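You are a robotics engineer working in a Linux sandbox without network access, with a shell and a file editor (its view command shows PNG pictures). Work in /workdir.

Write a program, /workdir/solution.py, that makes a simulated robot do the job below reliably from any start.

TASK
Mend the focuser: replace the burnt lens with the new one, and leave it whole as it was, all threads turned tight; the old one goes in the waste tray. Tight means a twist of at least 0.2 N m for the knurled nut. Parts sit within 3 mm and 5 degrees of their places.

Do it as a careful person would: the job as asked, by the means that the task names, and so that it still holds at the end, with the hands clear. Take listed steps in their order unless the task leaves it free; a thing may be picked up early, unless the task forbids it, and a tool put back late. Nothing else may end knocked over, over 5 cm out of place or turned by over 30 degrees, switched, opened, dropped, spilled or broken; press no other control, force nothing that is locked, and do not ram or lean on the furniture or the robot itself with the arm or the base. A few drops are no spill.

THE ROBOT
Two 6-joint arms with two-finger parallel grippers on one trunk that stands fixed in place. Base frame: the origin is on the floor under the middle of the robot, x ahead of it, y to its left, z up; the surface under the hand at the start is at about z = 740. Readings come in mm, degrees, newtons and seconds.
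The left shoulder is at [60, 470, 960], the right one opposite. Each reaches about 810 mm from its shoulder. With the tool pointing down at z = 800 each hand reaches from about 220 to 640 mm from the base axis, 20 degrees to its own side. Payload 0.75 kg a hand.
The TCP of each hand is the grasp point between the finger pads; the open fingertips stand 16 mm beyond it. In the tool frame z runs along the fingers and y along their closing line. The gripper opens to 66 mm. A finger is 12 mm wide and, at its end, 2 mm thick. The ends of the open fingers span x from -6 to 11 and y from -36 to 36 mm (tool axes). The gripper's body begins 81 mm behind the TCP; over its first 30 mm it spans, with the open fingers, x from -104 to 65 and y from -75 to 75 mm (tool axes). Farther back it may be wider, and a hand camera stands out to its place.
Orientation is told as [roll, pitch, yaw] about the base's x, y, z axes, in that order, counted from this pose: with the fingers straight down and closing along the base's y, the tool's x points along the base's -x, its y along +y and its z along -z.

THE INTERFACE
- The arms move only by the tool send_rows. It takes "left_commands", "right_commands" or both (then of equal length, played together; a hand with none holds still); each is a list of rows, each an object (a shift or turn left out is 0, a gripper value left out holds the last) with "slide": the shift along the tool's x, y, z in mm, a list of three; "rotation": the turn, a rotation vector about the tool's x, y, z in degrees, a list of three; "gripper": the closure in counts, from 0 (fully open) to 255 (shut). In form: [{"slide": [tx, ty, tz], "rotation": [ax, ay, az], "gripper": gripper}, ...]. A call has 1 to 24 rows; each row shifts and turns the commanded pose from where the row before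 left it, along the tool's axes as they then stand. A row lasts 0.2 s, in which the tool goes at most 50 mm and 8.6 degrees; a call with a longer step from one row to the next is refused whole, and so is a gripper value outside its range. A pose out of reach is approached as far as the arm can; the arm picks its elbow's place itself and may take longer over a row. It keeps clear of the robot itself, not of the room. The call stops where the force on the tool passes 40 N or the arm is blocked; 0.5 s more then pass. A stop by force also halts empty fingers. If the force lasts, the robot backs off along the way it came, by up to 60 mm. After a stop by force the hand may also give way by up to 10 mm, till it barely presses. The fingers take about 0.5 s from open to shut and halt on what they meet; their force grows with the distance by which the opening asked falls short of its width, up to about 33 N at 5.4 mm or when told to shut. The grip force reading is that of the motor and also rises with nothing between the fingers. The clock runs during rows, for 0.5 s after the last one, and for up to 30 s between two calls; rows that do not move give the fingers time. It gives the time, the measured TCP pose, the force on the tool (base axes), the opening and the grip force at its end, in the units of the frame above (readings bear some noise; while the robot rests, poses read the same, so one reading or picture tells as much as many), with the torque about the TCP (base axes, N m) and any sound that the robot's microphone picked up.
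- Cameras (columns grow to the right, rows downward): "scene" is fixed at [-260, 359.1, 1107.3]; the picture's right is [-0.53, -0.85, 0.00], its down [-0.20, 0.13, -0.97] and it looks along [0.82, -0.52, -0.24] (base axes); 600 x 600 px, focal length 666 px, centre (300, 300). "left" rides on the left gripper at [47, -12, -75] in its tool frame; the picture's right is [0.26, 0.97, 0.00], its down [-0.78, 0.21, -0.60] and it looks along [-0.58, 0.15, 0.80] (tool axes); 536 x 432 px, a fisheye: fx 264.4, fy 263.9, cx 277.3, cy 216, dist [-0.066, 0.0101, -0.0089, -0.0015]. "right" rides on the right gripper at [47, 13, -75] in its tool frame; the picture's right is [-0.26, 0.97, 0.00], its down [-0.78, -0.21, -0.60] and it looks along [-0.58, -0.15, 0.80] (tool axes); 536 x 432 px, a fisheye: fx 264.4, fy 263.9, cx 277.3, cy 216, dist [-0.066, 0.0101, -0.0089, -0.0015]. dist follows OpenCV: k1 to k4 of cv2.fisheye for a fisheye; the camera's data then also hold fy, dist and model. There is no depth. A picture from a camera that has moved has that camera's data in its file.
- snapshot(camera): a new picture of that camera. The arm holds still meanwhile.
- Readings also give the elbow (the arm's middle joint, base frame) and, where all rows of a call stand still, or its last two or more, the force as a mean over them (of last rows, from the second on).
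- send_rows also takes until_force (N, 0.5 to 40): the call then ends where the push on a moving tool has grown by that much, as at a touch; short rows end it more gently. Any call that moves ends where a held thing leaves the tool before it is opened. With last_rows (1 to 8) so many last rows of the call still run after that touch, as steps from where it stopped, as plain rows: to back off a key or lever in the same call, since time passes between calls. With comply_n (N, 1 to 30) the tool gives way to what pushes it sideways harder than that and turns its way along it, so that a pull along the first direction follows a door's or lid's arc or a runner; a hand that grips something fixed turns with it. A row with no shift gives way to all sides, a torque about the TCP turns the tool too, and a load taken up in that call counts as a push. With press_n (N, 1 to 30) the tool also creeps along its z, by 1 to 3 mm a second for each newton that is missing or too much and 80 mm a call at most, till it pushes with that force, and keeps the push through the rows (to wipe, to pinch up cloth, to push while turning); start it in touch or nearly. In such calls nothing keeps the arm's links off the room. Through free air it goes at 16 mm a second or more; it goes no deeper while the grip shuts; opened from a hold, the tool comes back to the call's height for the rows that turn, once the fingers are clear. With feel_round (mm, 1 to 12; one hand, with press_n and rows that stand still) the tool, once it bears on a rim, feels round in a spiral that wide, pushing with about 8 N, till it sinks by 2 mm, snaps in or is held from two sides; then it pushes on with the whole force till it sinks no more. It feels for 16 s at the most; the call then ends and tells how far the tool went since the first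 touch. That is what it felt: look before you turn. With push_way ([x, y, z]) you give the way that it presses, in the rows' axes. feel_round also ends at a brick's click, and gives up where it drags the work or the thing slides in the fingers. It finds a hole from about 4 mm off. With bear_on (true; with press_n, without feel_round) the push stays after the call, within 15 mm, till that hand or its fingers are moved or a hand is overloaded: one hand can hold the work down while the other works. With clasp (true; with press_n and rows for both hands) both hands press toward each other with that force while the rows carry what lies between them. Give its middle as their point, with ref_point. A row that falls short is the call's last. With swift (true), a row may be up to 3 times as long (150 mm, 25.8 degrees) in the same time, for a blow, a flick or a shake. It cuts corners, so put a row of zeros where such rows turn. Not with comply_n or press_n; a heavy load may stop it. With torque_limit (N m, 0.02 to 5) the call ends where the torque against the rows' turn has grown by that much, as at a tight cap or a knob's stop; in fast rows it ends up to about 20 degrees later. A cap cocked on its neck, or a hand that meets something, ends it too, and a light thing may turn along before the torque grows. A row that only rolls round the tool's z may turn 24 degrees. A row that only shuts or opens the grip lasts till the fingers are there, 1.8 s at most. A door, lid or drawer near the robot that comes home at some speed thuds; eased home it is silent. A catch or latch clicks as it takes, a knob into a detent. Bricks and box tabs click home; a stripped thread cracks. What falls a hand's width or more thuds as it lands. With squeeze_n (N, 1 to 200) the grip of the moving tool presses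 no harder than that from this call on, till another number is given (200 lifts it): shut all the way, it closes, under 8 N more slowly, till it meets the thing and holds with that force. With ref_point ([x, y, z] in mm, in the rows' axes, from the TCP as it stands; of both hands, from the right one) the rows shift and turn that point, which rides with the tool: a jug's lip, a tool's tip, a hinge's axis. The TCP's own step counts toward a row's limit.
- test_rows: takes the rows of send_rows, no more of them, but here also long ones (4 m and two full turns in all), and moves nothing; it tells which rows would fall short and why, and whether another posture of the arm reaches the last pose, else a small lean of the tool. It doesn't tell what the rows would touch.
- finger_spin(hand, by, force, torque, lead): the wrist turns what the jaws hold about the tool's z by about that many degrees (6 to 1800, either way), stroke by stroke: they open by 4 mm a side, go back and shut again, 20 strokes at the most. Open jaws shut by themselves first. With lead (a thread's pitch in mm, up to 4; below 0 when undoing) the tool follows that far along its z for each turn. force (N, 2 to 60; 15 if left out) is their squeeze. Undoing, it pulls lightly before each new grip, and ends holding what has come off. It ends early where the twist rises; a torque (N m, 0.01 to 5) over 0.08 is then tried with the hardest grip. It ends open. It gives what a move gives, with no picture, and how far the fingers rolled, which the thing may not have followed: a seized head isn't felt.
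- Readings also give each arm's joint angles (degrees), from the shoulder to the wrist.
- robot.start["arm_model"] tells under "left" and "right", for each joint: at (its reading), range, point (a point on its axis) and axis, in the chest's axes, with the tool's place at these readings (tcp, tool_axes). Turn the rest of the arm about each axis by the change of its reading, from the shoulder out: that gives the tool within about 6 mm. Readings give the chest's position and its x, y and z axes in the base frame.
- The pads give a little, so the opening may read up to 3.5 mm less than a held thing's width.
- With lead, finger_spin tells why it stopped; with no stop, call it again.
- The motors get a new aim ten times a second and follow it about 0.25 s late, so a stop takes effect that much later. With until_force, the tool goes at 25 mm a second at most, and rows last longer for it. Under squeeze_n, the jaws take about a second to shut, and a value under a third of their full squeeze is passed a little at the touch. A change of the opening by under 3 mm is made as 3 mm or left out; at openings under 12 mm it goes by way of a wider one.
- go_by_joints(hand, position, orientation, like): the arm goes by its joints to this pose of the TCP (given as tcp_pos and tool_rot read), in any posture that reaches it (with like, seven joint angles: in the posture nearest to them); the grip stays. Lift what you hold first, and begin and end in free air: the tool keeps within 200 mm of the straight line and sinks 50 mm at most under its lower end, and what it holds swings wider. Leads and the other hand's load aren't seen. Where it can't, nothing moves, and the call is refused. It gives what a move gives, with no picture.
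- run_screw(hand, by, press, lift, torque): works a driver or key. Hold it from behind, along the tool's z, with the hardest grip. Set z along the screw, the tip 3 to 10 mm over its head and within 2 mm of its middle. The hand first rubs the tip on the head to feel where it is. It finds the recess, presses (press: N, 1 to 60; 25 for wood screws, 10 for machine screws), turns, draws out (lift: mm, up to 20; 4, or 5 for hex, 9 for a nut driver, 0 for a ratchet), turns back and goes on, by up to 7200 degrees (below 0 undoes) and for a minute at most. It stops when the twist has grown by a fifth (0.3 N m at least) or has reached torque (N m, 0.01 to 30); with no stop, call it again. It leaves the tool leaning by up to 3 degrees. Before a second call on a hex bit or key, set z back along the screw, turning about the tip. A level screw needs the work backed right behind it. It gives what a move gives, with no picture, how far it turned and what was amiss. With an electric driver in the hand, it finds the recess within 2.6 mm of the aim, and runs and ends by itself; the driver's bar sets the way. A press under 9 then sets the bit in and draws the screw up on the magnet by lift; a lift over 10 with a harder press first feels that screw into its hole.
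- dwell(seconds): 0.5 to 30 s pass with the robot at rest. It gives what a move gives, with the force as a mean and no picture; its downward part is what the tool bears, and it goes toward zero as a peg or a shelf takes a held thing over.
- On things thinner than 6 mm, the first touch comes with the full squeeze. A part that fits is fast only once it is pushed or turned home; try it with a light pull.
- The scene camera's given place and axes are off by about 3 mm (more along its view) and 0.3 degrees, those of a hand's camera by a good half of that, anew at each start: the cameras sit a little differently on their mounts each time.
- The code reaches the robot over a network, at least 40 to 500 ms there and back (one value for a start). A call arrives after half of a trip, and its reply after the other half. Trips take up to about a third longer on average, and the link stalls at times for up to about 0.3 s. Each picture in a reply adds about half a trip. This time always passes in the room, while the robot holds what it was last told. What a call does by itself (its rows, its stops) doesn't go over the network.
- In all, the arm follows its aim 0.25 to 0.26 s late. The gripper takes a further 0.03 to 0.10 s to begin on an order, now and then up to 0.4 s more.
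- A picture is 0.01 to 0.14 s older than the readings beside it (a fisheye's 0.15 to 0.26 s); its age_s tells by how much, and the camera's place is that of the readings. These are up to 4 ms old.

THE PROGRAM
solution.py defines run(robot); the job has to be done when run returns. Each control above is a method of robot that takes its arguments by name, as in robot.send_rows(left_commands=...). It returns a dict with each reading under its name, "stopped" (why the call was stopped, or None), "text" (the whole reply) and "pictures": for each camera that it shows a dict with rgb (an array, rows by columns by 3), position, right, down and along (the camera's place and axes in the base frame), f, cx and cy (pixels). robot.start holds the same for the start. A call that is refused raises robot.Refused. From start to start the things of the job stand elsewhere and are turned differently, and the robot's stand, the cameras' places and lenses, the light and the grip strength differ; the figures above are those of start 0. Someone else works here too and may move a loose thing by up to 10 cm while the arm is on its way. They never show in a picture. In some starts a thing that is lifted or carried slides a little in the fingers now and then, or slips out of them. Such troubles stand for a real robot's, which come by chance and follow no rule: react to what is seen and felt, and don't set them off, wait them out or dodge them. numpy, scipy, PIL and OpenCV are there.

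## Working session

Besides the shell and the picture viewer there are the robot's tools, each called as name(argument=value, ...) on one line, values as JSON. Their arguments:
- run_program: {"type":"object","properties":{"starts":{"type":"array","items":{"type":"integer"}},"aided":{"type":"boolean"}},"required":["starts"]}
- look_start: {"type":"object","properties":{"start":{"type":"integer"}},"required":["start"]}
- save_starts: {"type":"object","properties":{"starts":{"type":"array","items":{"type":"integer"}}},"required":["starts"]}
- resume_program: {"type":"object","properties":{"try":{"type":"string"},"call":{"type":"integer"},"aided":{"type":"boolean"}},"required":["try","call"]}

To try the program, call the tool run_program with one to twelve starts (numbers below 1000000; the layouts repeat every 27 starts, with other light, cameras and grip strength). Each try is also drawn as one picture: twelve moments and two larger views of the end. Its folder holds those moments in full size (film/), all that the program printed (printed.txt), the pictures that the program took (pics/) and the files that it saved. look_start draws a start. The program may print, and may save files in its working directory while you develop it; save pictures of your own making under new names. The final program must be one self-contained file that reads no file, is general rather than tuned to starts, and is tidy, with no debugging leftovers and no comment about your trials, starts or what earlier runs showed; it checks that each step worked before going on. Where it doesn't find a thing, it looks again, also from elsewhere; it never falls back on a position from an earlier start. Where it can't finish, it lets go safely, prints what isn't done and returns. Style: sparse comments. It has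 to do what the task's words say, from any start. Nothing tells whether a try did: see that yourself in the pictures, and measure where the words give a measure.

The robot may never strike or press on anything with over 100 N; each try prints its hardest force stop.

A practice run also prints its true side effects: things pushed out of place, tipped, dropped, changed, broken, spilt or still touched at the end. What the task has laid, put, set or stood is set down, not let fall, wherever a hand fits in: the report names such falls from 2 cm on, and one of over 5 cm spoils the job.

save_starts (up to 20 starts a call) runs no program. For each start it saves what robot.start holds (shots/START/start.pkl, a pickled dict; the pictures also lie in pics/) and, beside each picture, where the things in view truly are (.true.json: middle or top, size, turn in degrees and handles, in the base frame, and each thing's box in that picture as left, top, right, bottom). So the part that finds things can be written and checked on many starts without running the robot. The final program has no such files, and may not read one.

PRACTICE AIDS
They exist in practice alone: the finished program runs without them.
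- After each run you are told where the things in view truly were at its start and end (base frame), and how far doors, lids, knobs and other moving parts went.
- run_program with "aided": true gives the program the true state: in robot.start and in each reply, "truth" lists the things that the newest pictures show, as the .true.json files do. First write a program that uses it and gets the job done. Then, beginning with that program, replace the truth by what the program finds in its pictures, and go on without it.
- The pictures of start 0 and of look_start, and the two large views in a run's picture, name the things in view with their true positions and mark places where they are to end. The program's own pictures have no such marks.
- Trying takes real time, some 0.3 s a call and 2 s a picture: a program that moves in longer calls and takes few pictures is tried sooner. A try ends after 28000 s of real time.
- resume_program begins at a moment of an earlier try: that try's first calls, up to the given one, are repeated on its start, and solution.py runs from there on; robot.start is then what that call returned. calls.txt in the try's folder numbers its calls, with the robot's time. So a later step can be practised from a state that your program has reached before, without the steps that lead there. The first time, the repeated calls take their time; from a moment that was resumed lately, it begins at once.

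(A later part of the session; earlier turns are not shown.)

```bash
cd /workdir; wc -l dev/*.py; cat dev/vis.py dev/models.py
```

```text
   32 dev/dbg.py
  178 dev/hand.py
  250 dev/job.py
   31 dev/kin.py
   84 dev/models.py
  189 dev/vis.py
  764 total
import cv2
import numpy as np
from scipy.spatial import ConvexHull
from scipy.spatial.transform import Rotation

def expm(v): return Rotation.from_rotvec(v).as_matrix()
def logm(R): return Rotation.from_matrix(R).as_rotvec()
def pose(p=(0,0,0),R=None):
    T=np.eye(4); T[:3,3]=p
    if R is not None: T[:3,:3]=R
    return T
def inv(T): return pose(-T[:3,:3].T@T[:3,3],T[:3,:3].T)
def app(T,P): return np.asarray(P,float)@T[:3,:3].T+T[:3,3]
def rz(a): return expm([0,0,np.radians(a)])
def unit(v): return v/np.maximum(np.linalg.norm(v,axis=-1,keepdims=True),1e-9)
def ortho(R):
    u,_,v=np.linalg.svd(R); return u@v

class View:
    def __init__(s,pic):
        s.rgb=pic['rgb']; s.h,s.w=s.rgb.shape[:2]
        s.f=np.array([pic['f'],pic.get('fy',pic['f'])]); s.c=np.array([pic['cx'],pic['cy']])-0.5
        s.k=np.array(pic['dist']) if 'dist' in pic else None
        s.T=pose(pic['position'],ortho(np.array([pic['right'],pic['down'],pic['along']]).T))
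        s.img=cv2.GaussianBlur(s.rgb.astype(np.float32),(0,0),0.7)
    def bend(s,t):
        q=t*t; return t*(1+q*(s.k[0]+q*(s.k[1]+q*(s.k[2]+q*s.k[3]))))
    def project(s,P):
        if s.k is None: return P[...,:2]/np.maximum(P[...,2:],1e-6)*s.f+s.c
        r=np.maximum(np.hypot(P[...,0],P[...,1]),1e-9)
        t=np.minimum(np.arctan2(r,P[...,2]),1.35)
        return P[...,:2]*(s.bend(t)/r)[...,None]*s.f+s.c
    def rays(s,uv):
        m=(np.asarray(uv,float)-s.c)/s.f
        if s.k is None: return unit(np.concatenate([m,np.ones_like(m[...,:1])],-1))
        r=np.maximum(np.linalg.norm(m,axis=-1),1e-9)
        g=np.linspace(0,1.35,400); t=np.interp(r,s.bend(g),g)
        return np.concatenate([m*(np.sin(t)/r)[...,None],np.cos(t)[...,None]],-1)
    def inside(s,uv,m=3):
        ok=(uv[...,0]>m)&(uv[...,0]<s.w-1-m)&(uv[...,1]>m)&(uv[...,1]<s.h-1-m)
        return ok if s.k is None else ok&(np.linalg.norm(uv-s.c,axis=-1)<264-m)
    def sample(s,uv,img=None):
        uv=np.asarray(uv,np.float32); sh=uv.shape[:-1]
        uv=uv.reshape(sh[0],-1,2)
        return cv2.remap(s.img if img is None else img,uv,None,cv2.INTER_LINEAR,borderMode=cv2.BORDER_REPLICATE).reshape(sh+(-1,))

class Solid:
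    """Convex solid between two rings of points; top and side have a colour each."""
    def __init__(s,lo,hi,top,side,step=3.0,weight=1.0,rims=(1,1),upright=True):
        s.top,s.side=np.array(top,float),np.array(side,float); s.weight=weight
        n=len(lo); nx=np.roll(np.arange(n),-1); mid=(lo.mean(0)+hi.mean(0))/2
        N=unit(np.cross(lo[nx]-lo+hi[nx]-hi,hi-lo+hi[nx]-lo[nx]))
        N*=np.sign(((lo-mid)*N).sum(1))[:,None]
        N=np.vstack([N,[0,0,-1],[0,0,1]])
        s.N=N; s.D=(np.vstack([lo,hi])@N.T).max(0)
        s.mid=mid; s.rad=np.linalg.norm(np.vstack([lo,hi])-mid,axis=1).max()
        E=[]
        for i in range(n):
            if rims[0]: E.append((lo[i],lo[nx[i]],i,n,True))
            if rims[1]: E.append((hi[i],hi[nx[i]],i,n+1,True))
            if upright: E.append((lo[i],hi[i],i,i-1 if i else n-1,False))
        P,T,F,S,L=[],[],[],[],[]
        for a,b,fa,fb,rim in E:
            l=np.linalg.norm(b-a); k=max(1,int(round(l/step)))
            for u in (np.arange(k)+.5)/k:
                P.append(a+(b-a)*u);T.append((b-a)/max(l,1e-9));F.append((fa,fb));S.append(rim);L.append(l/k)
        s.P,s.Tn,s.F,s.rim,s.len=np.array(P).reshape(-1,3),np.array(T).reshape(-1,3),np.array(F,int).reshape(-1,2),np.array(S,bool),np.array(L)
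    def edges(s,eye):
        front=(s.N@eye-s.D>0)[s.F]
        return np.flatnonzero((front[:,0]!=front[:,1])|(front[:,0]&front[:,1]&s.rim))
    def hit(s,eye,d):
        t=np.full(len(d),np.inf); face=np.zeros(len(d),int)
        m=s.mid-eye; along=d@m
        i=np.flatnonzero((m@m-along**2<s.rad**2)&(along>-s.rad))
        if len(i):
            den=d[i]@s.N.T; den[np.abs(den)<1e-9]=1e-9
            q=(s.D-s.N@eye)/den
            qin=np.where(den<0,q,-np.inf); f=qin.argmax(1); tin=qin.max(1)
            ok=(tin<np.where(den>0,q,np.inf).min(1))&(tin>0)
            t[i[ok]]=tin[ok]; face[i[ok]]=f[ok]
        return t,face

def ring(xy,z): return np.c_[xy,np.full(len(xy),float(z))]
def circle(r,x=0,y=0,n=24):
    a=(np.arange(n)+.5)*2*np.pi/n; r=r/np.cos(np.pi/n)
    return np.c_[x+r*np.cos(a),y+r*np.sin(a)]
def prism(xy,z0,z1,top,side,**kw): return Solid(ring(xy,z0),ring(xy,z1),top,side,**kw)
def box(hx,hy): return np.array([[hx,hy],[-hx,hy],[-hx,-hy],[hx,-hy]],float)
def outline(r,fx,fy):
    c=np.array([46.,0]); v=np.array([fx,fy])-c
    a=np.arctan2(v[1],v[0])-np.arccos(r/np.linalg.norm(v))
    t=np.linspace(-a,a,11)
    half=np.vstack([[fx,-fy],c+r*1.005*np.c_[np.cos(t),np.sin(t)],[fx,fy]])
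    return np.vstack([half,-half])

TABLE=np.array([178.,182,188])
def cast(scene,d):
    """scene: (solids, pose in the camera) pairs. Gives depth, colour and owner along each ray."""
    depth=np.full(len(d),np.inf); col=np.tile(TABLE,(len(d),1)); who=np.full(len(d),-1)
    for k,(solids,T) in enumerate(scene):
        eye=inv(T)[:3,3]; dl=d@T[:3,:3]
        for so in solids:
            t,f=so.hit(eye,dl); m=t<depth
            if m.any():
                depth[m]=t[m]; who[m]=k
                col[m]=np.where((f[m]==len(so.N)-1)[:,None],so.top,so.side)
    return depth,col,who

def edge_points(view,solids,T,others=(),blind=(),gap=2.0,contrast=28):
    eye=inv(T)[:3,3]
    idx=[so.edges(eye) for so in solids]
    P=np.vstack([so.P[i] for so,i in zip(solids,idx)]); Tn=np.vstack([so.Tn[i] for so,i in zip(solids,idx)])
    W=np.concatenate([so.weight*so.len[i] for so,i in zip(solids,idx)])
    ids=np.concatenate([np.c_[np.full(len(i),k),i] for k,i in enumerate(idx)])
    Pc=app(T,P); uv=view.project(Pc); t=(view.project(app(T,P+.1*Tn))-uv)/.1
    W=np.minimum(W*np.linalg.norm(t,axis=1)/4,2); n=unit(t)[:,::-1]*[1,-1]
    r=np.linalg.norm(Pc,axis=1); scene=[(solids,T)]+list(others)
    k=np.flatnonzero(view.inside(uv,6)&(W>0.02))
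    k=k[cast(scene,Pc[k]/r[k,None])[0]>r[k]-1.0]
    side=[view.rays(uv[k]+sg*gap*n[k]) for sg in (-1,1)]
    a,b=[cast(scene,d)[1] for d in side]
    ok=np.linalg.norm(b-a,axis=1)>contrast
    if blind:
        for sg in (-1,1):
            ok&=cast(blind,view.rays(uv[k]+sg*3*n[k]))[2]<0
    k=k[ok]
    return dict(P=P[k],uv=uv[k],n=n[k],w=W[k],a=a[ok],b=b[ok],ids=ids[k])

def find_edges(view,e,reach):
    s=np.arange(-reach-1.5,reach+1.51,.5)
    prof=view.sample(e['uv'][:,None]+s[None,:,None]*e['n'][:,None])
    dc=e['b']-e['a']; g=np.einsum('nsc,nc->ns',prof[:,4:]-prof[:,:-4],unit(dc)); s=s[2:-2]
    peak=(g[:,1:-1]>=g[:,:-2])&(g[:,1:-1]>g[:,2:])
    cap=.45*np.linalg.norm(dc,axis=1)[:,None]
    sc=np.where(peak,np.minimum(g[:,1:-1],cap)*np.exp(-.5*(s[1:-1]/reach)**2)+.05*g[:,1:-1],-1)
    i=sc.argmax(1)+1; r=np.arange(len(i)); g0,g1,g2=g[r,i-1],g[r,i],g[r,i+1]
    off=s[i]+.25*(g0-g2)/np.minimum(g0-2*g1+g2,-1e-6)
    good=(sc.max(1)>0)&(g1>np.maximum(7,.2*cap[:,0]))
    return np.where(good,off,0),good*np.clip(g1/35,0,1)

def nudge(T,x): return T@pose(x[:3],expm(x[3:6]))
def fit(view,solids,T,others=(),blind=(),prior=None,reaches=(8,5,3,2.5,2.5)):
    """Edge fit of a pose in the camera. prior: (pose, six sigmas in the object's axes)."""
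    for reach in reaches:
        e=edge_points(view,solids,T,others,blind)
        if len(e['P'])<8: return T,0.,None
        off,q=find_edges(view,e,reach)
        target=(e['uv']*e['n']).sum(1)+off
        pol=np.clip((e['b']-e['a']).sum(1)/150,-1,1); bias=0.
        res=lambda T:(view.project(app(T,e['P']))*e['n']).sum(1)-target
        for it in range(4):
            r0=res(T); J=np.array([(res(nudge(T,np.eye(6)[j]*1e-3))-r0)/1e-3 for j in range(6)]+[pol]).T
            r=r0+bias*pol
            c=max(.5,reach/(2+it*1.5)); w=e['w']*q/(1+(r/c)**2)**2
            H=(J.T*w)@J; b=(J.T*w)@r
            H[6,6]+=1/.3**2; b[6]+=bias/.3**2
            D=inv(prior[0])@T if prior else np.eye(4); sg=np.array(prior[1] if prior else [100]*3+[1]*3,float)
            H[:6,:6]+=np.diag(1/sg**2); b[:6]+=np.r_[D[:3,3],logm(D[:3,:3])]/sg**2
            x=-np.linalg.solve(H,b); T=nudge(T,x); bias+=x[6]
    r=res(T)+bias*pol
    e.update(r=r,q=q,target=target,pol=pol,bias=bias,cov=np.linalg.inv(H)[:6,:6],wr=w)
    return T,float((e['w']*(q>0)*(np.abs(r)<1)).sum()/e['w'].sum()),e

def shift_search(view,solids,T,others=(),blind=(),span=40,top=1):
    """Turns the line of sight so that the model's edges meet those of the picture."""
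    e=edge_points(view,solids,T,others,blind)
    if len(e['P'])<8: return [T]
    k=slice(None,None,max(1,len(e['P'])//250))
    img=cv2.GaussianBlur(view.img,(0,0),1.5)
    g=np.arange(-span,span+1,2.); S=np.stack(np.meshgrid(g,g),-1).reshape(-1,2)
    uv=e['uv'][k][:,None]+S; n=e['n'][k][:,None]*2.5; dc=(e['b']-e['a'])[k]
    d=np.einsum('nsc,nc->ns',view.sample(uv+n,img)-view.sample(uv-n,img),unit(dc))
    sc=(np.clip(d/(.5*np.linalg.norm(dc,axis=1)[:,None]),-.5,1)*e['w'][k][:,None]).sum(0)
    c=e['uv'].mean(0); out=[]
    for _ in range(top):
        best=S[sc.argmax()]; sc[np.linalg.norm(S-best,axis=1)<8]=-np.inf
        out.append(pose(R=expm(np.cross(view.rays(c),view.rays(c+best))))@T)
    return out

def draw(view,es,scale=2,crop=None):
    im=cv2.resize(view.rgb[:,:,::-1],None,fx=scale,fy=scale,interpolation=cv2.INTER_CUBIC)
    im=(255*(im/255.)**.8).astype(np.uint8)
    for e in es:
        if e is None: continue
        for i,uv in enumerate(e['uv']):
            good='r' in e and e['q'][i]>0 and abs(e['r'][i])<1
            cv2.circle(im,tuple(int(round(((v+.5)*scale-.5)*16)) for v in uv),16,(0,200,0) if good else (255,0,255),-1,cv2.LINE_AA,4)
    if crop: im=im[int(crop[1]*scale):int(crop[3]*scale),int(crop[0]*scale):int(crop[2]*scale)]
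    return im
from vis import *
MR=ortho(np.array([[-.256,-.7757,-.5769],[.9667,-.2055,-.1526],[0,-.5968,.8024]]))
def mount(s):
    if s=='right': return pose([47.2,12.6,-76],MR)
    return pose([47.2,-12.6,-76],np.diag([1,-1,1])@MR@np.diag([-1,1,1]))
DARK=(50,50,50)
def fingers(w):
    out=[]
    for sg in (-1,1):
        f=lambda q:np.array([[x,sg*(w/2+y)] for x,y in q])
        tip=ring(f([(7.75,0),(-1.76,0),(-1.76,3),(7.75,3)]),15.85)
        mid=ring(f([(15.34,3.5),(-14.5,3.5),(-14.5,17.4),(15.34,17.4)]),-20)
        out.append(Solid(mid,tip,DARK,DARK))
        out.append(Solid(ring(f([(28,7.5),(-33,7.5),(-33,30),(28,30)]),-72),mid,DARK,DARK))
        out.append(prism(f([(28,6),(10,6),(10,28),(28,28)]),-72,-33,DARK,DARK))
    return out
def finger_edges(w):
    A0,A,B,C,D=np.array([[7.75,0,15.85],[7.75,3,15.85],[-1.76,0,15.85],[-21.63,5.46,-40],[15.34,17.37,-20]])
    P,T=[],[]
    for sg in (-1,1):
        for a,b,us in ((A0,B,np.linspace(.2,.8,8)),(B,C,np.linspace(.04,.9,20)),(D,A,np.linspace(.35,.94,14))):
            P.append((a+(b-a)*us[:,None]+[0,w/2,0])*[1,sg,1]); T.append(np.tile((b-a)*[sg,1,sg],(len(us),1)))
    return np.vstack(P),unit(np.vstack(T))
def fit_mount(view,side,w,M):
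    P,T=finger_edges(w); M0=mount(side)
    for reach in (14,8,4,3):
        uv=view.project(app(inv(M),P)); n=unit(view.project(app(inv(M),P+.1*T))-uv)[:,::-1]*[-1,1]
        off,q=find_edges(view,dict(uv=uv,n=n,a=np.full((len(P),3),40.),b=np.full((len(P),3),170.)),reach)
        target=(uv*n).sum(1)+off
        res=lambda d:(view.project(app(inv(M),P-d))*n).sum(1)-target
        for it in range(4):
            r=res(np.zeros(3)); J=np.array([(res(d*.01)-r)/.01 for d in np.eye(3)]).T
            wt=q/(1+(r/(reach/(2+2*it)))**2)**2
            M=pose(-np.linalg.solve((J.T*wt)@J+np.eye(3)*.05,(J.T*wt)@r+.05*(M[:3,3]-M0[:3,3])))@M
    return M,float(np.mean((q>0)&(np.abs(res(np.zeros(3)))<.6)))

COL=dict(base=((100,103,115),(70,73,85)),ped=((200,200,205),(150,150,155)),blue=((70,120,210),(90,115,180)),green=((40,150,90),(40,95,65)),burnt=((65,65,78),(40,40,48)),lens=((65,65,78),(40,40,48)),red=((200,50,45),(125,40,40)),white=((238,236,238),(165,167,175)),gold=((235,195,105),(190,160,85)),copper=((220,130,80),(220,135,90)),tray=((225,125,55),(200,100,40)),steel=((235,235,235),(200,200,200)))
def disc(r,x,y,z,col,n=12,**kw): return prism(circle(r,x,y,n),z-.05,z+.02,col,col,rims=(0,1),upright=False,**kw)
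OUT=outline(13,20,24.1)
def nut_model(x=0,z=0,hole=True):
    S=[prism(circle(12.3,x),z+5,z+14,*COL['gold'],rims=(1,1))]
    if hole: S.append(disc(3.9,x,0,z+14,(90,75,50)))
    return S
GLASS=dict(green=(70,70,20),burnt=(125,85,45),lens=(215,175,60),red=(170,200,215))
def plate_model(kind,z=0,weight=1,details=True):
    th=18 if kind=='green' else 12
    S=[prism(OUT,z,z+th,*COL[kind],weight=weight)]
    if not details: return S
    if kind=='lens': S+=[disc(4.4,x,0,z+th+4,(15,15,18),weight=weight) for x in (-46,46)]
    if kind=='white': S.append(Solid(ring(circle(11.3),z+12),ring(circle(3.4),z+31),*COL['copper'],weight=weight*.5))
    else: S.append(disc(15.6,0,0,z+th+4,GLASS[kind],24,weight=weight*.3))
    return S
SEAT=dict(blue=18,green=34,burnt=56,lens=56,red=72,white=88)
POST=113.5
def stand_model(stack,nuts):
    S=[prism(box(85,60),0,13,*COL['base'],step=5,weight=.15)]
    for x in (-1,1):
        for y in (-1,1): S.append(prism(circle(3.8,x*72.1,y*47.1,12),13,14.3,*COL['steel'],upright=False,weight=3))
    for kind in stack: S+=plate_model(kind,SEAT[kind],kind==stack[-1],kind==stack[-1])
    for x in (-1,1):
        if x in nuts: S+=nut_model(46*x,100+nuts[x],False)
        else: S.append(prism(circle(3.9,46*x,0,12),SEAT[stack[-1]]+12,POST,*COL['steel'],weight=0))
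    return S

def hull_points(side,w):
    P=[(x,sg*(w/2+y),z) for z,xs,ys in ((15.8,(-2,8),(0,3)),(0,(-8,11),(1,9)),(-20,(-15,16),(3,18)),(-40,(-27,0,28),(5,25)),(-68,(-20,20),(7,27))) for x in xs for y in ys for sg in (-1,1)]
    P+=[(x,y,-68) for x in (-19,0,19) for y in np.linspace(-76,76,11)]
    P+=[(x,y*(1 if side=='right' else -1),z) for x,z in ((35,-76),(52,-64),(66,-74)) for y in (2,23)]
    P+=[(x,y,z) for x,z in ((-35,-82),(-65,-108),(-97,-96),(-106,-116)) for y in (-23,0,23)]
    return np.array(P,float)
def block(T,hx,hy,r,top): return inv(T),np.array([hx,hy]),r,top
def clearance(P,blocks):
    least=np.inf
    for C,half,r,top in blocks:
        Q=app(C,P); d=np.abs(Q[:,:2])-half
        side=np.linalg.norm(np.maximum(d,0),axis=1)+np.minimum(d.max(1),0)-r
        least=min(least,np.maximum(side,Q[:,2]-top).min())
    return least
def stack_blocks(W): return [block(W,46,0,13,114),block(W,18,0,25,104),block(W,0,0,11,119)]
def part_blocks(name,W):
    if 'nut' in name: return [block(W,0,0,13,14)]
    return [block(W,46,0,13,16),block(W,18,0,25,16),block(W,0,0,11,31 if name=='white' else 16)]
def part_model(name): return nut_model() if 'nut' in name else plate_model(name)
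def tray_model(): return [prism(box(95,60),0,30,*COL['tray'],step=5)]
```

```bash
cd /workdir; cat dev/hand.py; cat dev/dbg.py; cat solution.py
```

```text
from models import *
from dbg import *  #dbg
TOP=740.
TIP=15.85
DOWN=np.diag([-1.,1,-1])
JOINTS=[0,1,3,4,5,6]
# How far each joint trails its aim when it turns down or up its range, in degrees.
TRAIL=np.array([[-.12,-1.8,-.3,-.15,-.3,-.25],[.18,.4,.55,.15,.1,.25]])
def from_rpy(rpy): return Rotation.from_euler('xyz',rpy,degrees=True).as_matrix()@DOWN
def heading(v): return np.degrees(np.arctan2(v[1],v[0]))
def yaw_of(R): return heading(R[:,0])
def tool_yaw(T): return heading(T[:,1])-90
def wrap(a,period=360): return (a+period/2)%period-period/2
def angle(R): return np.degrees(np.linalg.norm(logm(R)))
def tool_at(p,yaw): return pose(p,rz(yaw)@DOWN)
def raised(T,z): return pose([0,0,z])@T
def level(T): return pose(T[:3,3],expm(np.cross(T[:3,2],[0,0,1]))@T[:3,:3])
def jaw(w): return dict(gripper=float(np.clip(255*(1-w/66),0,255)))
class Trouble(Exception): pass
class Dropped(Trouble): pass

class Hand:
    def __init__(s,robot,side):
        s.robot,s.side=robot,side
        m=robot.start['arm_model'][side]; chest=np.array(robot.start['chest position'])
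        s.at=np.array(m['at'])[JOINTS]; s.pts=np.array(m['point'])[JOINTS]+[0,0,chest[2]]; s.axes=unit(np.array(m['axis'])[JOINTS])
        s.home=pose(np.array(m['tcp'])+[0,0,chest[2]],ortho(np.array(m['tool_axes']).T))
        s.limits=np.array(m['range'],float)[JOINTS].T+[[4,4,18,4,4,4],[-4,-1.5,-10,-4,-4,-4]]
        s.shoulder=s.pts[1]; s.spin=np.sign(s.axes[5]@s.home[:3,2])
        s.dp,s.dR=np.zeros(3),np.eye(3); s.trail=TRAIL.copy(); s.mount=mount(side)
        s.read(robot.start); s.command=s.raw; s.lag=np.zeros(6); s.holds=None
    def fk(s,q,jac=False):
        T=np.eye(4);P,A=[],[]
        for pt,ax,R in zip(s.pts,s.axes,expm(s.axes*np.radians(q-s.at)[:,None])):
            P.append(app(T,pt));A.append(T[:3,:3]@ax);T=T@pose(pt-R@pt,R)
        T=T@s.home
        if not jac: return T
        return T,np.radians(np.vstack([np.cross(A,T[:3,3]-np.array(P)).T,np.array(A).T]))
    def ik(s,T,q):
        q=np.array(q,float)
        for _ in range(40):
            F,J=s.fk(q,True)
            dq=np.linalg.lstsq(J,np.r_[T[:3,3]-F[:3,3],logm(T[:3,:3]@F[:3,:3].T)],rcond=None)[0]
            q+=dq*min(1,15/max(np.abs(dq).max(),1e-9))
            if np.abs(dq).max()<1e-3: return q
    def posture(s,T,spare=0):
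        """The joint angles for a pose, or None where it is out of reach."""
        T=s.untrue(T); wrist=app(T,[0,0,-200])-s.shoulder
        if np.linalg.norm(wrist)>610: return None
        q=np.array([0,35,60,0,85,0.]); q[0]=wrap(heading(wrist)-heading(s.fk(q)[:3,3]-s.shoulder))*np.sign(s.axes[0,2])
        D=s.fk(q)[:3,:3].T@T[:3,:3]; q[5]=s.spin*np.degrees(np.arctan2(D[1,0]-D[0,1],D[0,0]+D[1,1]))
        q=s.ik(T,q); m=spare*np.array([1,.3,1,1,1,1])
        if q is not None and (q>s.limits[0]+m).all() and (q<s.limits[1]-m).all() and q[4]>20: return q
    def read(s,d):
        s.raw=pose(d[s.side+'_tcp_pos'],from_rpy(d[s.side+'_tool_rot']))
        q=np.array(d[s.side+'_joint angles'])[JOINTS]; fine=s.ik(s.raw,q)
        s.q=fine if fine is not None and np.abs(fine-q).max()<3 else q
        s.width=d[s.side+'_width']; s.force=np.array(d[s.side+'_wrist_force']); s.torque=np.array(d[s.side+'_wrist_torque'])
        return d
    def true(s,T): return pose(T[:3,3]+s.dp,s.dR@T[:3,:3])
    def untrue(s,T): return pose(T[:3,3]-s.dp,s.dR.T@T[:3,:3])
    @property
    def pose(s): return s.true(s.raw)
    def send(s,rows,**kw):
        d=s.read(s.robot.send_rows(**{s.side+'_commands':rows},**kw))
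        log_rows(s,d,rows,kw)  #dbg
        for row in rows: s.command=s.command@pose(row.get('slide',[0,0,0]),expm(np.radians(row.get('rotation',[0,0,0]))))
        if d['stopped']: s.command=s.raw
        aim=s.ik(s.command,s.q)
        if aim is not None: s.lag=aim-s.q
        if s.holds and s.width<8: raise Dropped('the %s slipped out of the fingers'%s.holds)
        return d
    def play(s,aims,still=1,**kw):
        """Sends joint aims as rows."""
        prev=s.command; rows=[]
        for a in aims:
            T=s.fk(a); D=inv(prev)@T; prev=T
            k=int(max(1,np.ceil(np.linalg.norm(D[:3,3])/45),np.ceil(angle(D[:3,:3])/8)))
            rv=logm(D[:3,:3])/k
            for i in range(k): rows.append(dict(slide=(expm(rv*i).T@D[:3,3]/k).tolist(),rotation=np.degrees(rv).tolist()))
        rows+=[{}]*still
        for i in range(0,len(rows),24):
            d=s.send(rows[i:i+24],**kw)
            if d['stopped']: break
        return d
    def learn(s,way):
        """Notes how far the joints trailed in a free move; way is -1, 0 or 1 for each."""
        lo,hi=s.trail; off=np.where(way>0,s.lag-hi,np.where(way<0,s.lag-lo,0))*.6
        off=np.clip(off,s.lag-hi,s.lag-lo); new=s.trail+off
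        other=int(off[1]<0 if way[1]==0 else way[1]<0)
        new[other,1]=s.trail[other,1]
        new[other,1]=new[1-other,1]+(2*other-1)*np.clip(new[1,1]-new[0,1],1.2,2.8)
        s.trail=new
    def ease(s,lag,dq,soft=.15):
        lo,hi=s.trail
        return np.clip(lag+dq*(hi-lo)/soft,lo,hi)
    def path(s,T,step=25,turn=0):
        A=s.raw; B=s.untrue(T); rv=logm(rz(-turn)@B[:3,:3]@A[:3,:3].T)
        n=int(max(1,np.ceil(np.linalg.norm(B[:3,3]-A[:3,3])/step),np.ceil(max(np.degrees(np.linalg.norm(rv)),abs(turn))/7)))
        qs=[s.q]
        for u in np.arange(1,n+1)/n:
            q=s.ik(pose(A[:3,3]+(B[:3,3]-A[:3,3])*u,rz(turn*u)@expm(rv*u)@A[:3,:3]),qs[-1])
            if q is None or (q<np.minimum(s.limits[0],qs[-1])).any() or (q>np.maximum(s.limits[1],qs[-1])).any(): return None
            qs.append(q)
        return qs
    def move(s,T,step=25,free=True,**kw):
        t=wrap(yaw_of(T[:3,:3]@s.pose[:3,:3].T))
        qs=s.path(T,step,t) or s.path(T,step,t-360*np.sign(t))
        if qs is None: raise Trouble('a place is out of reach')
        lag=s.lag; aims=[]
        for a,b in zip(qs,qs[1:]):
            lag=s.ease(lag,b-a); aims.append(b+lag)
        d=s.play(aims,**kw); last=qs[-1]-qs[max(0,len(qs)-3)]
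        if free and not d['stopped']: s.learn(np.sign(last)*(np.abs(last)>.4))
        return d
    def error(s,T):
        return T[:3,3]-s.pose[:3,3],np.degrees(logm(T[:3,:3]@s.pose[:3,:3].T))
    def settle(s,T,side=.5,up=2,turn=.6,tries=6):
        """Creeps up to a pose, sparing the heavy joints a reversal where it can."""
        for i in range(tries+1):
            dp,dr=s.error(T)
            if np.hypot(*dp[:2])<side and abs(dp[2])<up and np.abs(dr).max()<turn: return True
            if i==tries: return False
            W=np.r_[1/side,1/side,1/up,np.full(3,np.degrees(1)/turn)]
            e=np.r_[dp,s.dR.T@np.radians(dr)]*W; J=s.fk(s.q,True)[1]*W[:,None]
            cost=np.array([2,2,2,1,1,1.])
            dq=np.linalg.solve(J.T@J+np.diag(cost**2),J.T@e)
            for j in (1,2):
                if dq[j]*(s.lag-s.trail.mean(0))[j]<0 and abs(dq[j])<.15: cost[j]=100
            dq=np.linalg.solve(J.T@J+np.diag(cost**2),J.T@e)
            if s.play([s.q+dq+s.lag+(s.ease(s.lag,dq,.1)-s.lag)*.8])['stopped']: return False
            s.learn(np.zeros(6))
    def lower(s,T,step=3.,short=2.5,steer=.5):
        """Feels down the vertical through T. Tells whether it met something above T."""
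        def joints(z,q):
            q=s.ik(s.untrue(raised(T,z)),q)
            if q is None: raise Trouble('a place is out of reach')
            return q
        z=s.pose[2,3]-T[2,3]; q=joints(z,s.q); lag=s.lag; trim=np.zeros(6); idle=2.
        while z>.01:
            z=max(z-step,0); goal=joints(z,q); lag=s.ease(lag,goal-q,.1); q=goal; before=s.pose[2,3]
            d=s.play([q+lag+trim]); dp,dr=s.error(raised(T,z)); J=s.fk(q,True)[1]
            note('    lower',round(z,1),dp,dr,s.force)  #dbg
            if d['stopped'] or -dp[2]>short+np.clip(idle+2.5-s.force[2],0,2)*3: return True
            if before-s.pose[2,3]>.7*step: idle=min(s.force[2],idle+1)
            if dp[2]>0: z-=dp[2]; trim+=np.linalg.solve(J,[0,0,dp[2],0,0,0]); q=joints(z,q)
            trim+=steer*np.linalg.solve(J,np.r_[dp[:2],0,np.radians(dr)])
        return False
    def haul(s,T,step=10.,lead=45.,near=4.):
        """Drags what the hand holds over the table to T. Tells whether it got there."""
        carrot=pose(np.r_[s.pose[:2,3],T[2,3]],s.pose[:3,:3]); q=s.q; lag=np.clip(s.lag,*s.trail)
        for _ in range(60):
            left=(T[:3,3]-s.pose[:3,3])*[1,1,0]; far=np.linalg.norm(left)
            if far<near: return True
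            if np.linalg.norm(carrot[:2,3]-s.pose[:2,3])>lead: break
            share=min(1,step/far)
            carrot=pose(carrot[:3,3]+left*share,expm(logm(T[:3,:3]@carrot[:3,:3].T)*share)@carrot[:3,:3])
            goal=s.ik(s.untrue(carrot),q)
            if goal is None or (goal<s.limits[0]-2).any() or (goal>s.limits[1]+2).any(): break
            lag=s.ease(lag,goal-q); q=goal
            if s.play([q+lag],still=0)['stopped']: break
        return False
    def relax(s):
        """Takes the push off without lifting."""
        mid,half=s.trail.mean(0),(s.trail[1]-s.trail[0])/4
        s.play([s.q+np.clip(s.lag,mid-half,mid+half)],still=0)
    def roll_angle(s): return s.q[5]*s.spin
    def roll(s,to,first=(),last=(),rate=23.5,**kw):
        deg=to-s.roll_angle(); n=int(max(1,np.ceil(abs(deg)/rate)))
        return s.send(list(first)+[dict(rotation=[0,0,deg/n])]*n+list(last),**kw)
    def grip(s,width,**kw):
        if width: s.holds=None
        s.send([jaw(width)],**kw); return s.width
    def look(s,tag=''):
        pic=s.robot.snapshot(camera=s.side)['pictures'][s.side]; v=View(pic)
        v.hand,v.raw=s,s.raw; v.T=s.pose@s.mount; v.blind=[(fingers(s.width),inv(s.mount))]
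        log_look(s,v,pic,tag)  #dbg
        return v
import pickle,numpy as np,os,time
np.set_printoptions(precision=2,suppress=True,linewidth=200)
LOG=[]; LAST={}
def extra(d):
    return [l for l in d['text'].split('\n') if not l.startswith(('left_','right_','chest','clock','stops so')) and 'allow' not in l]
def log_rows(h,d,rows,kw):
    LOG.append(('rows',h.side,{k:v for k,v in d.items() if k!='pictures'},kw,rows)); LAST['d']=d
    if extra(d): note('   !',[e[:110] for e in extra(d)])
def log_look(h,v,pic,tag):
    v.n=len([l for l in LOG if l[0]=='look']); v.tag=tag
    LOG.append(('look',h.side,tag,pic,dict(raw=h.raw,dp=h.dp,dR=h.dR,mount=h.mount,width=h.width,n=v.n,truth=LAST.get('d',{}).get('truth'))))
def log_fit(v,name,W,score,e):
    LOG.append(('fit',getattr(v,'n',-1),name,W,score,e))
def ncalls(): return LAST.get('base',0)+len([l for l in LOG if l[0] in('rows','look','call')])
def truth(name): return [(t['centre'],t['yaw'],t['tilt']) for t in LAST.get('d',{}).get('truth',[]) if name in t['name'] and 'centre' in t]
def save(job,name):
    hs=[job.right,job.left]; r=job.robot; job.robot=None
    for h in hs: h.robot=None
    pickle.dump((job,ncalls()),open('ck_'+name+'.pkl','wb')); print('SAVED',name,'call',ncalls(),'clock',LAST.get('d',{}).get('clock'))
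    job.robot=r
    for h in hs: h.robot=r
def load(run,name,robot):
    job,LAST['base']=pickle.load(open('/workdir/runs/%s/ck_%s.pkl'%(run,name),'rb'))
    job.robot=job.right.robot=job.left.robot=robot
    return job
def dump(): pickle.dump(LOG,open('log.pkl','wb'))
VERBOSE=True
NOTES=open('notes.txt','w') if os.path.basename(os.getcwd())!='workdir' else None
def note(*a,quiet=False):
    a=('%d/%d'%(ncalls(),len([l for l in LOG if l[0]=='look'])),)+a
    if NOTES: print(*a,file=NOTES,flush=True)
    else: print(*a)
import sys;sys.path[:0]=['/workdir/dev']
from job import *
def run(robot):
  try:
    j=Job(robot); h=j.right
    T={t['name']:t for t in robot.start['truth'] if 'centre' in t}
    P=lambda n:pose(T[n]['centre'][:2]+[740],rz(T[n]['yaw']))
    j.stand=P('service stand'); j.tray=P('waste tray'); j.loose['lens']=P('lens')
    j.left.move(tool_at([300,350,1030],0))
    j.calibrate()
    for x in (-1,1): j.undo_nut(x)
    for k in ('white','red','burnt'): j.take_off(k)
    for k in ('lens','red','white'): j.put_on(k)
    for x in (-1,1): j.do_nut(x)
  finally: dump()
```

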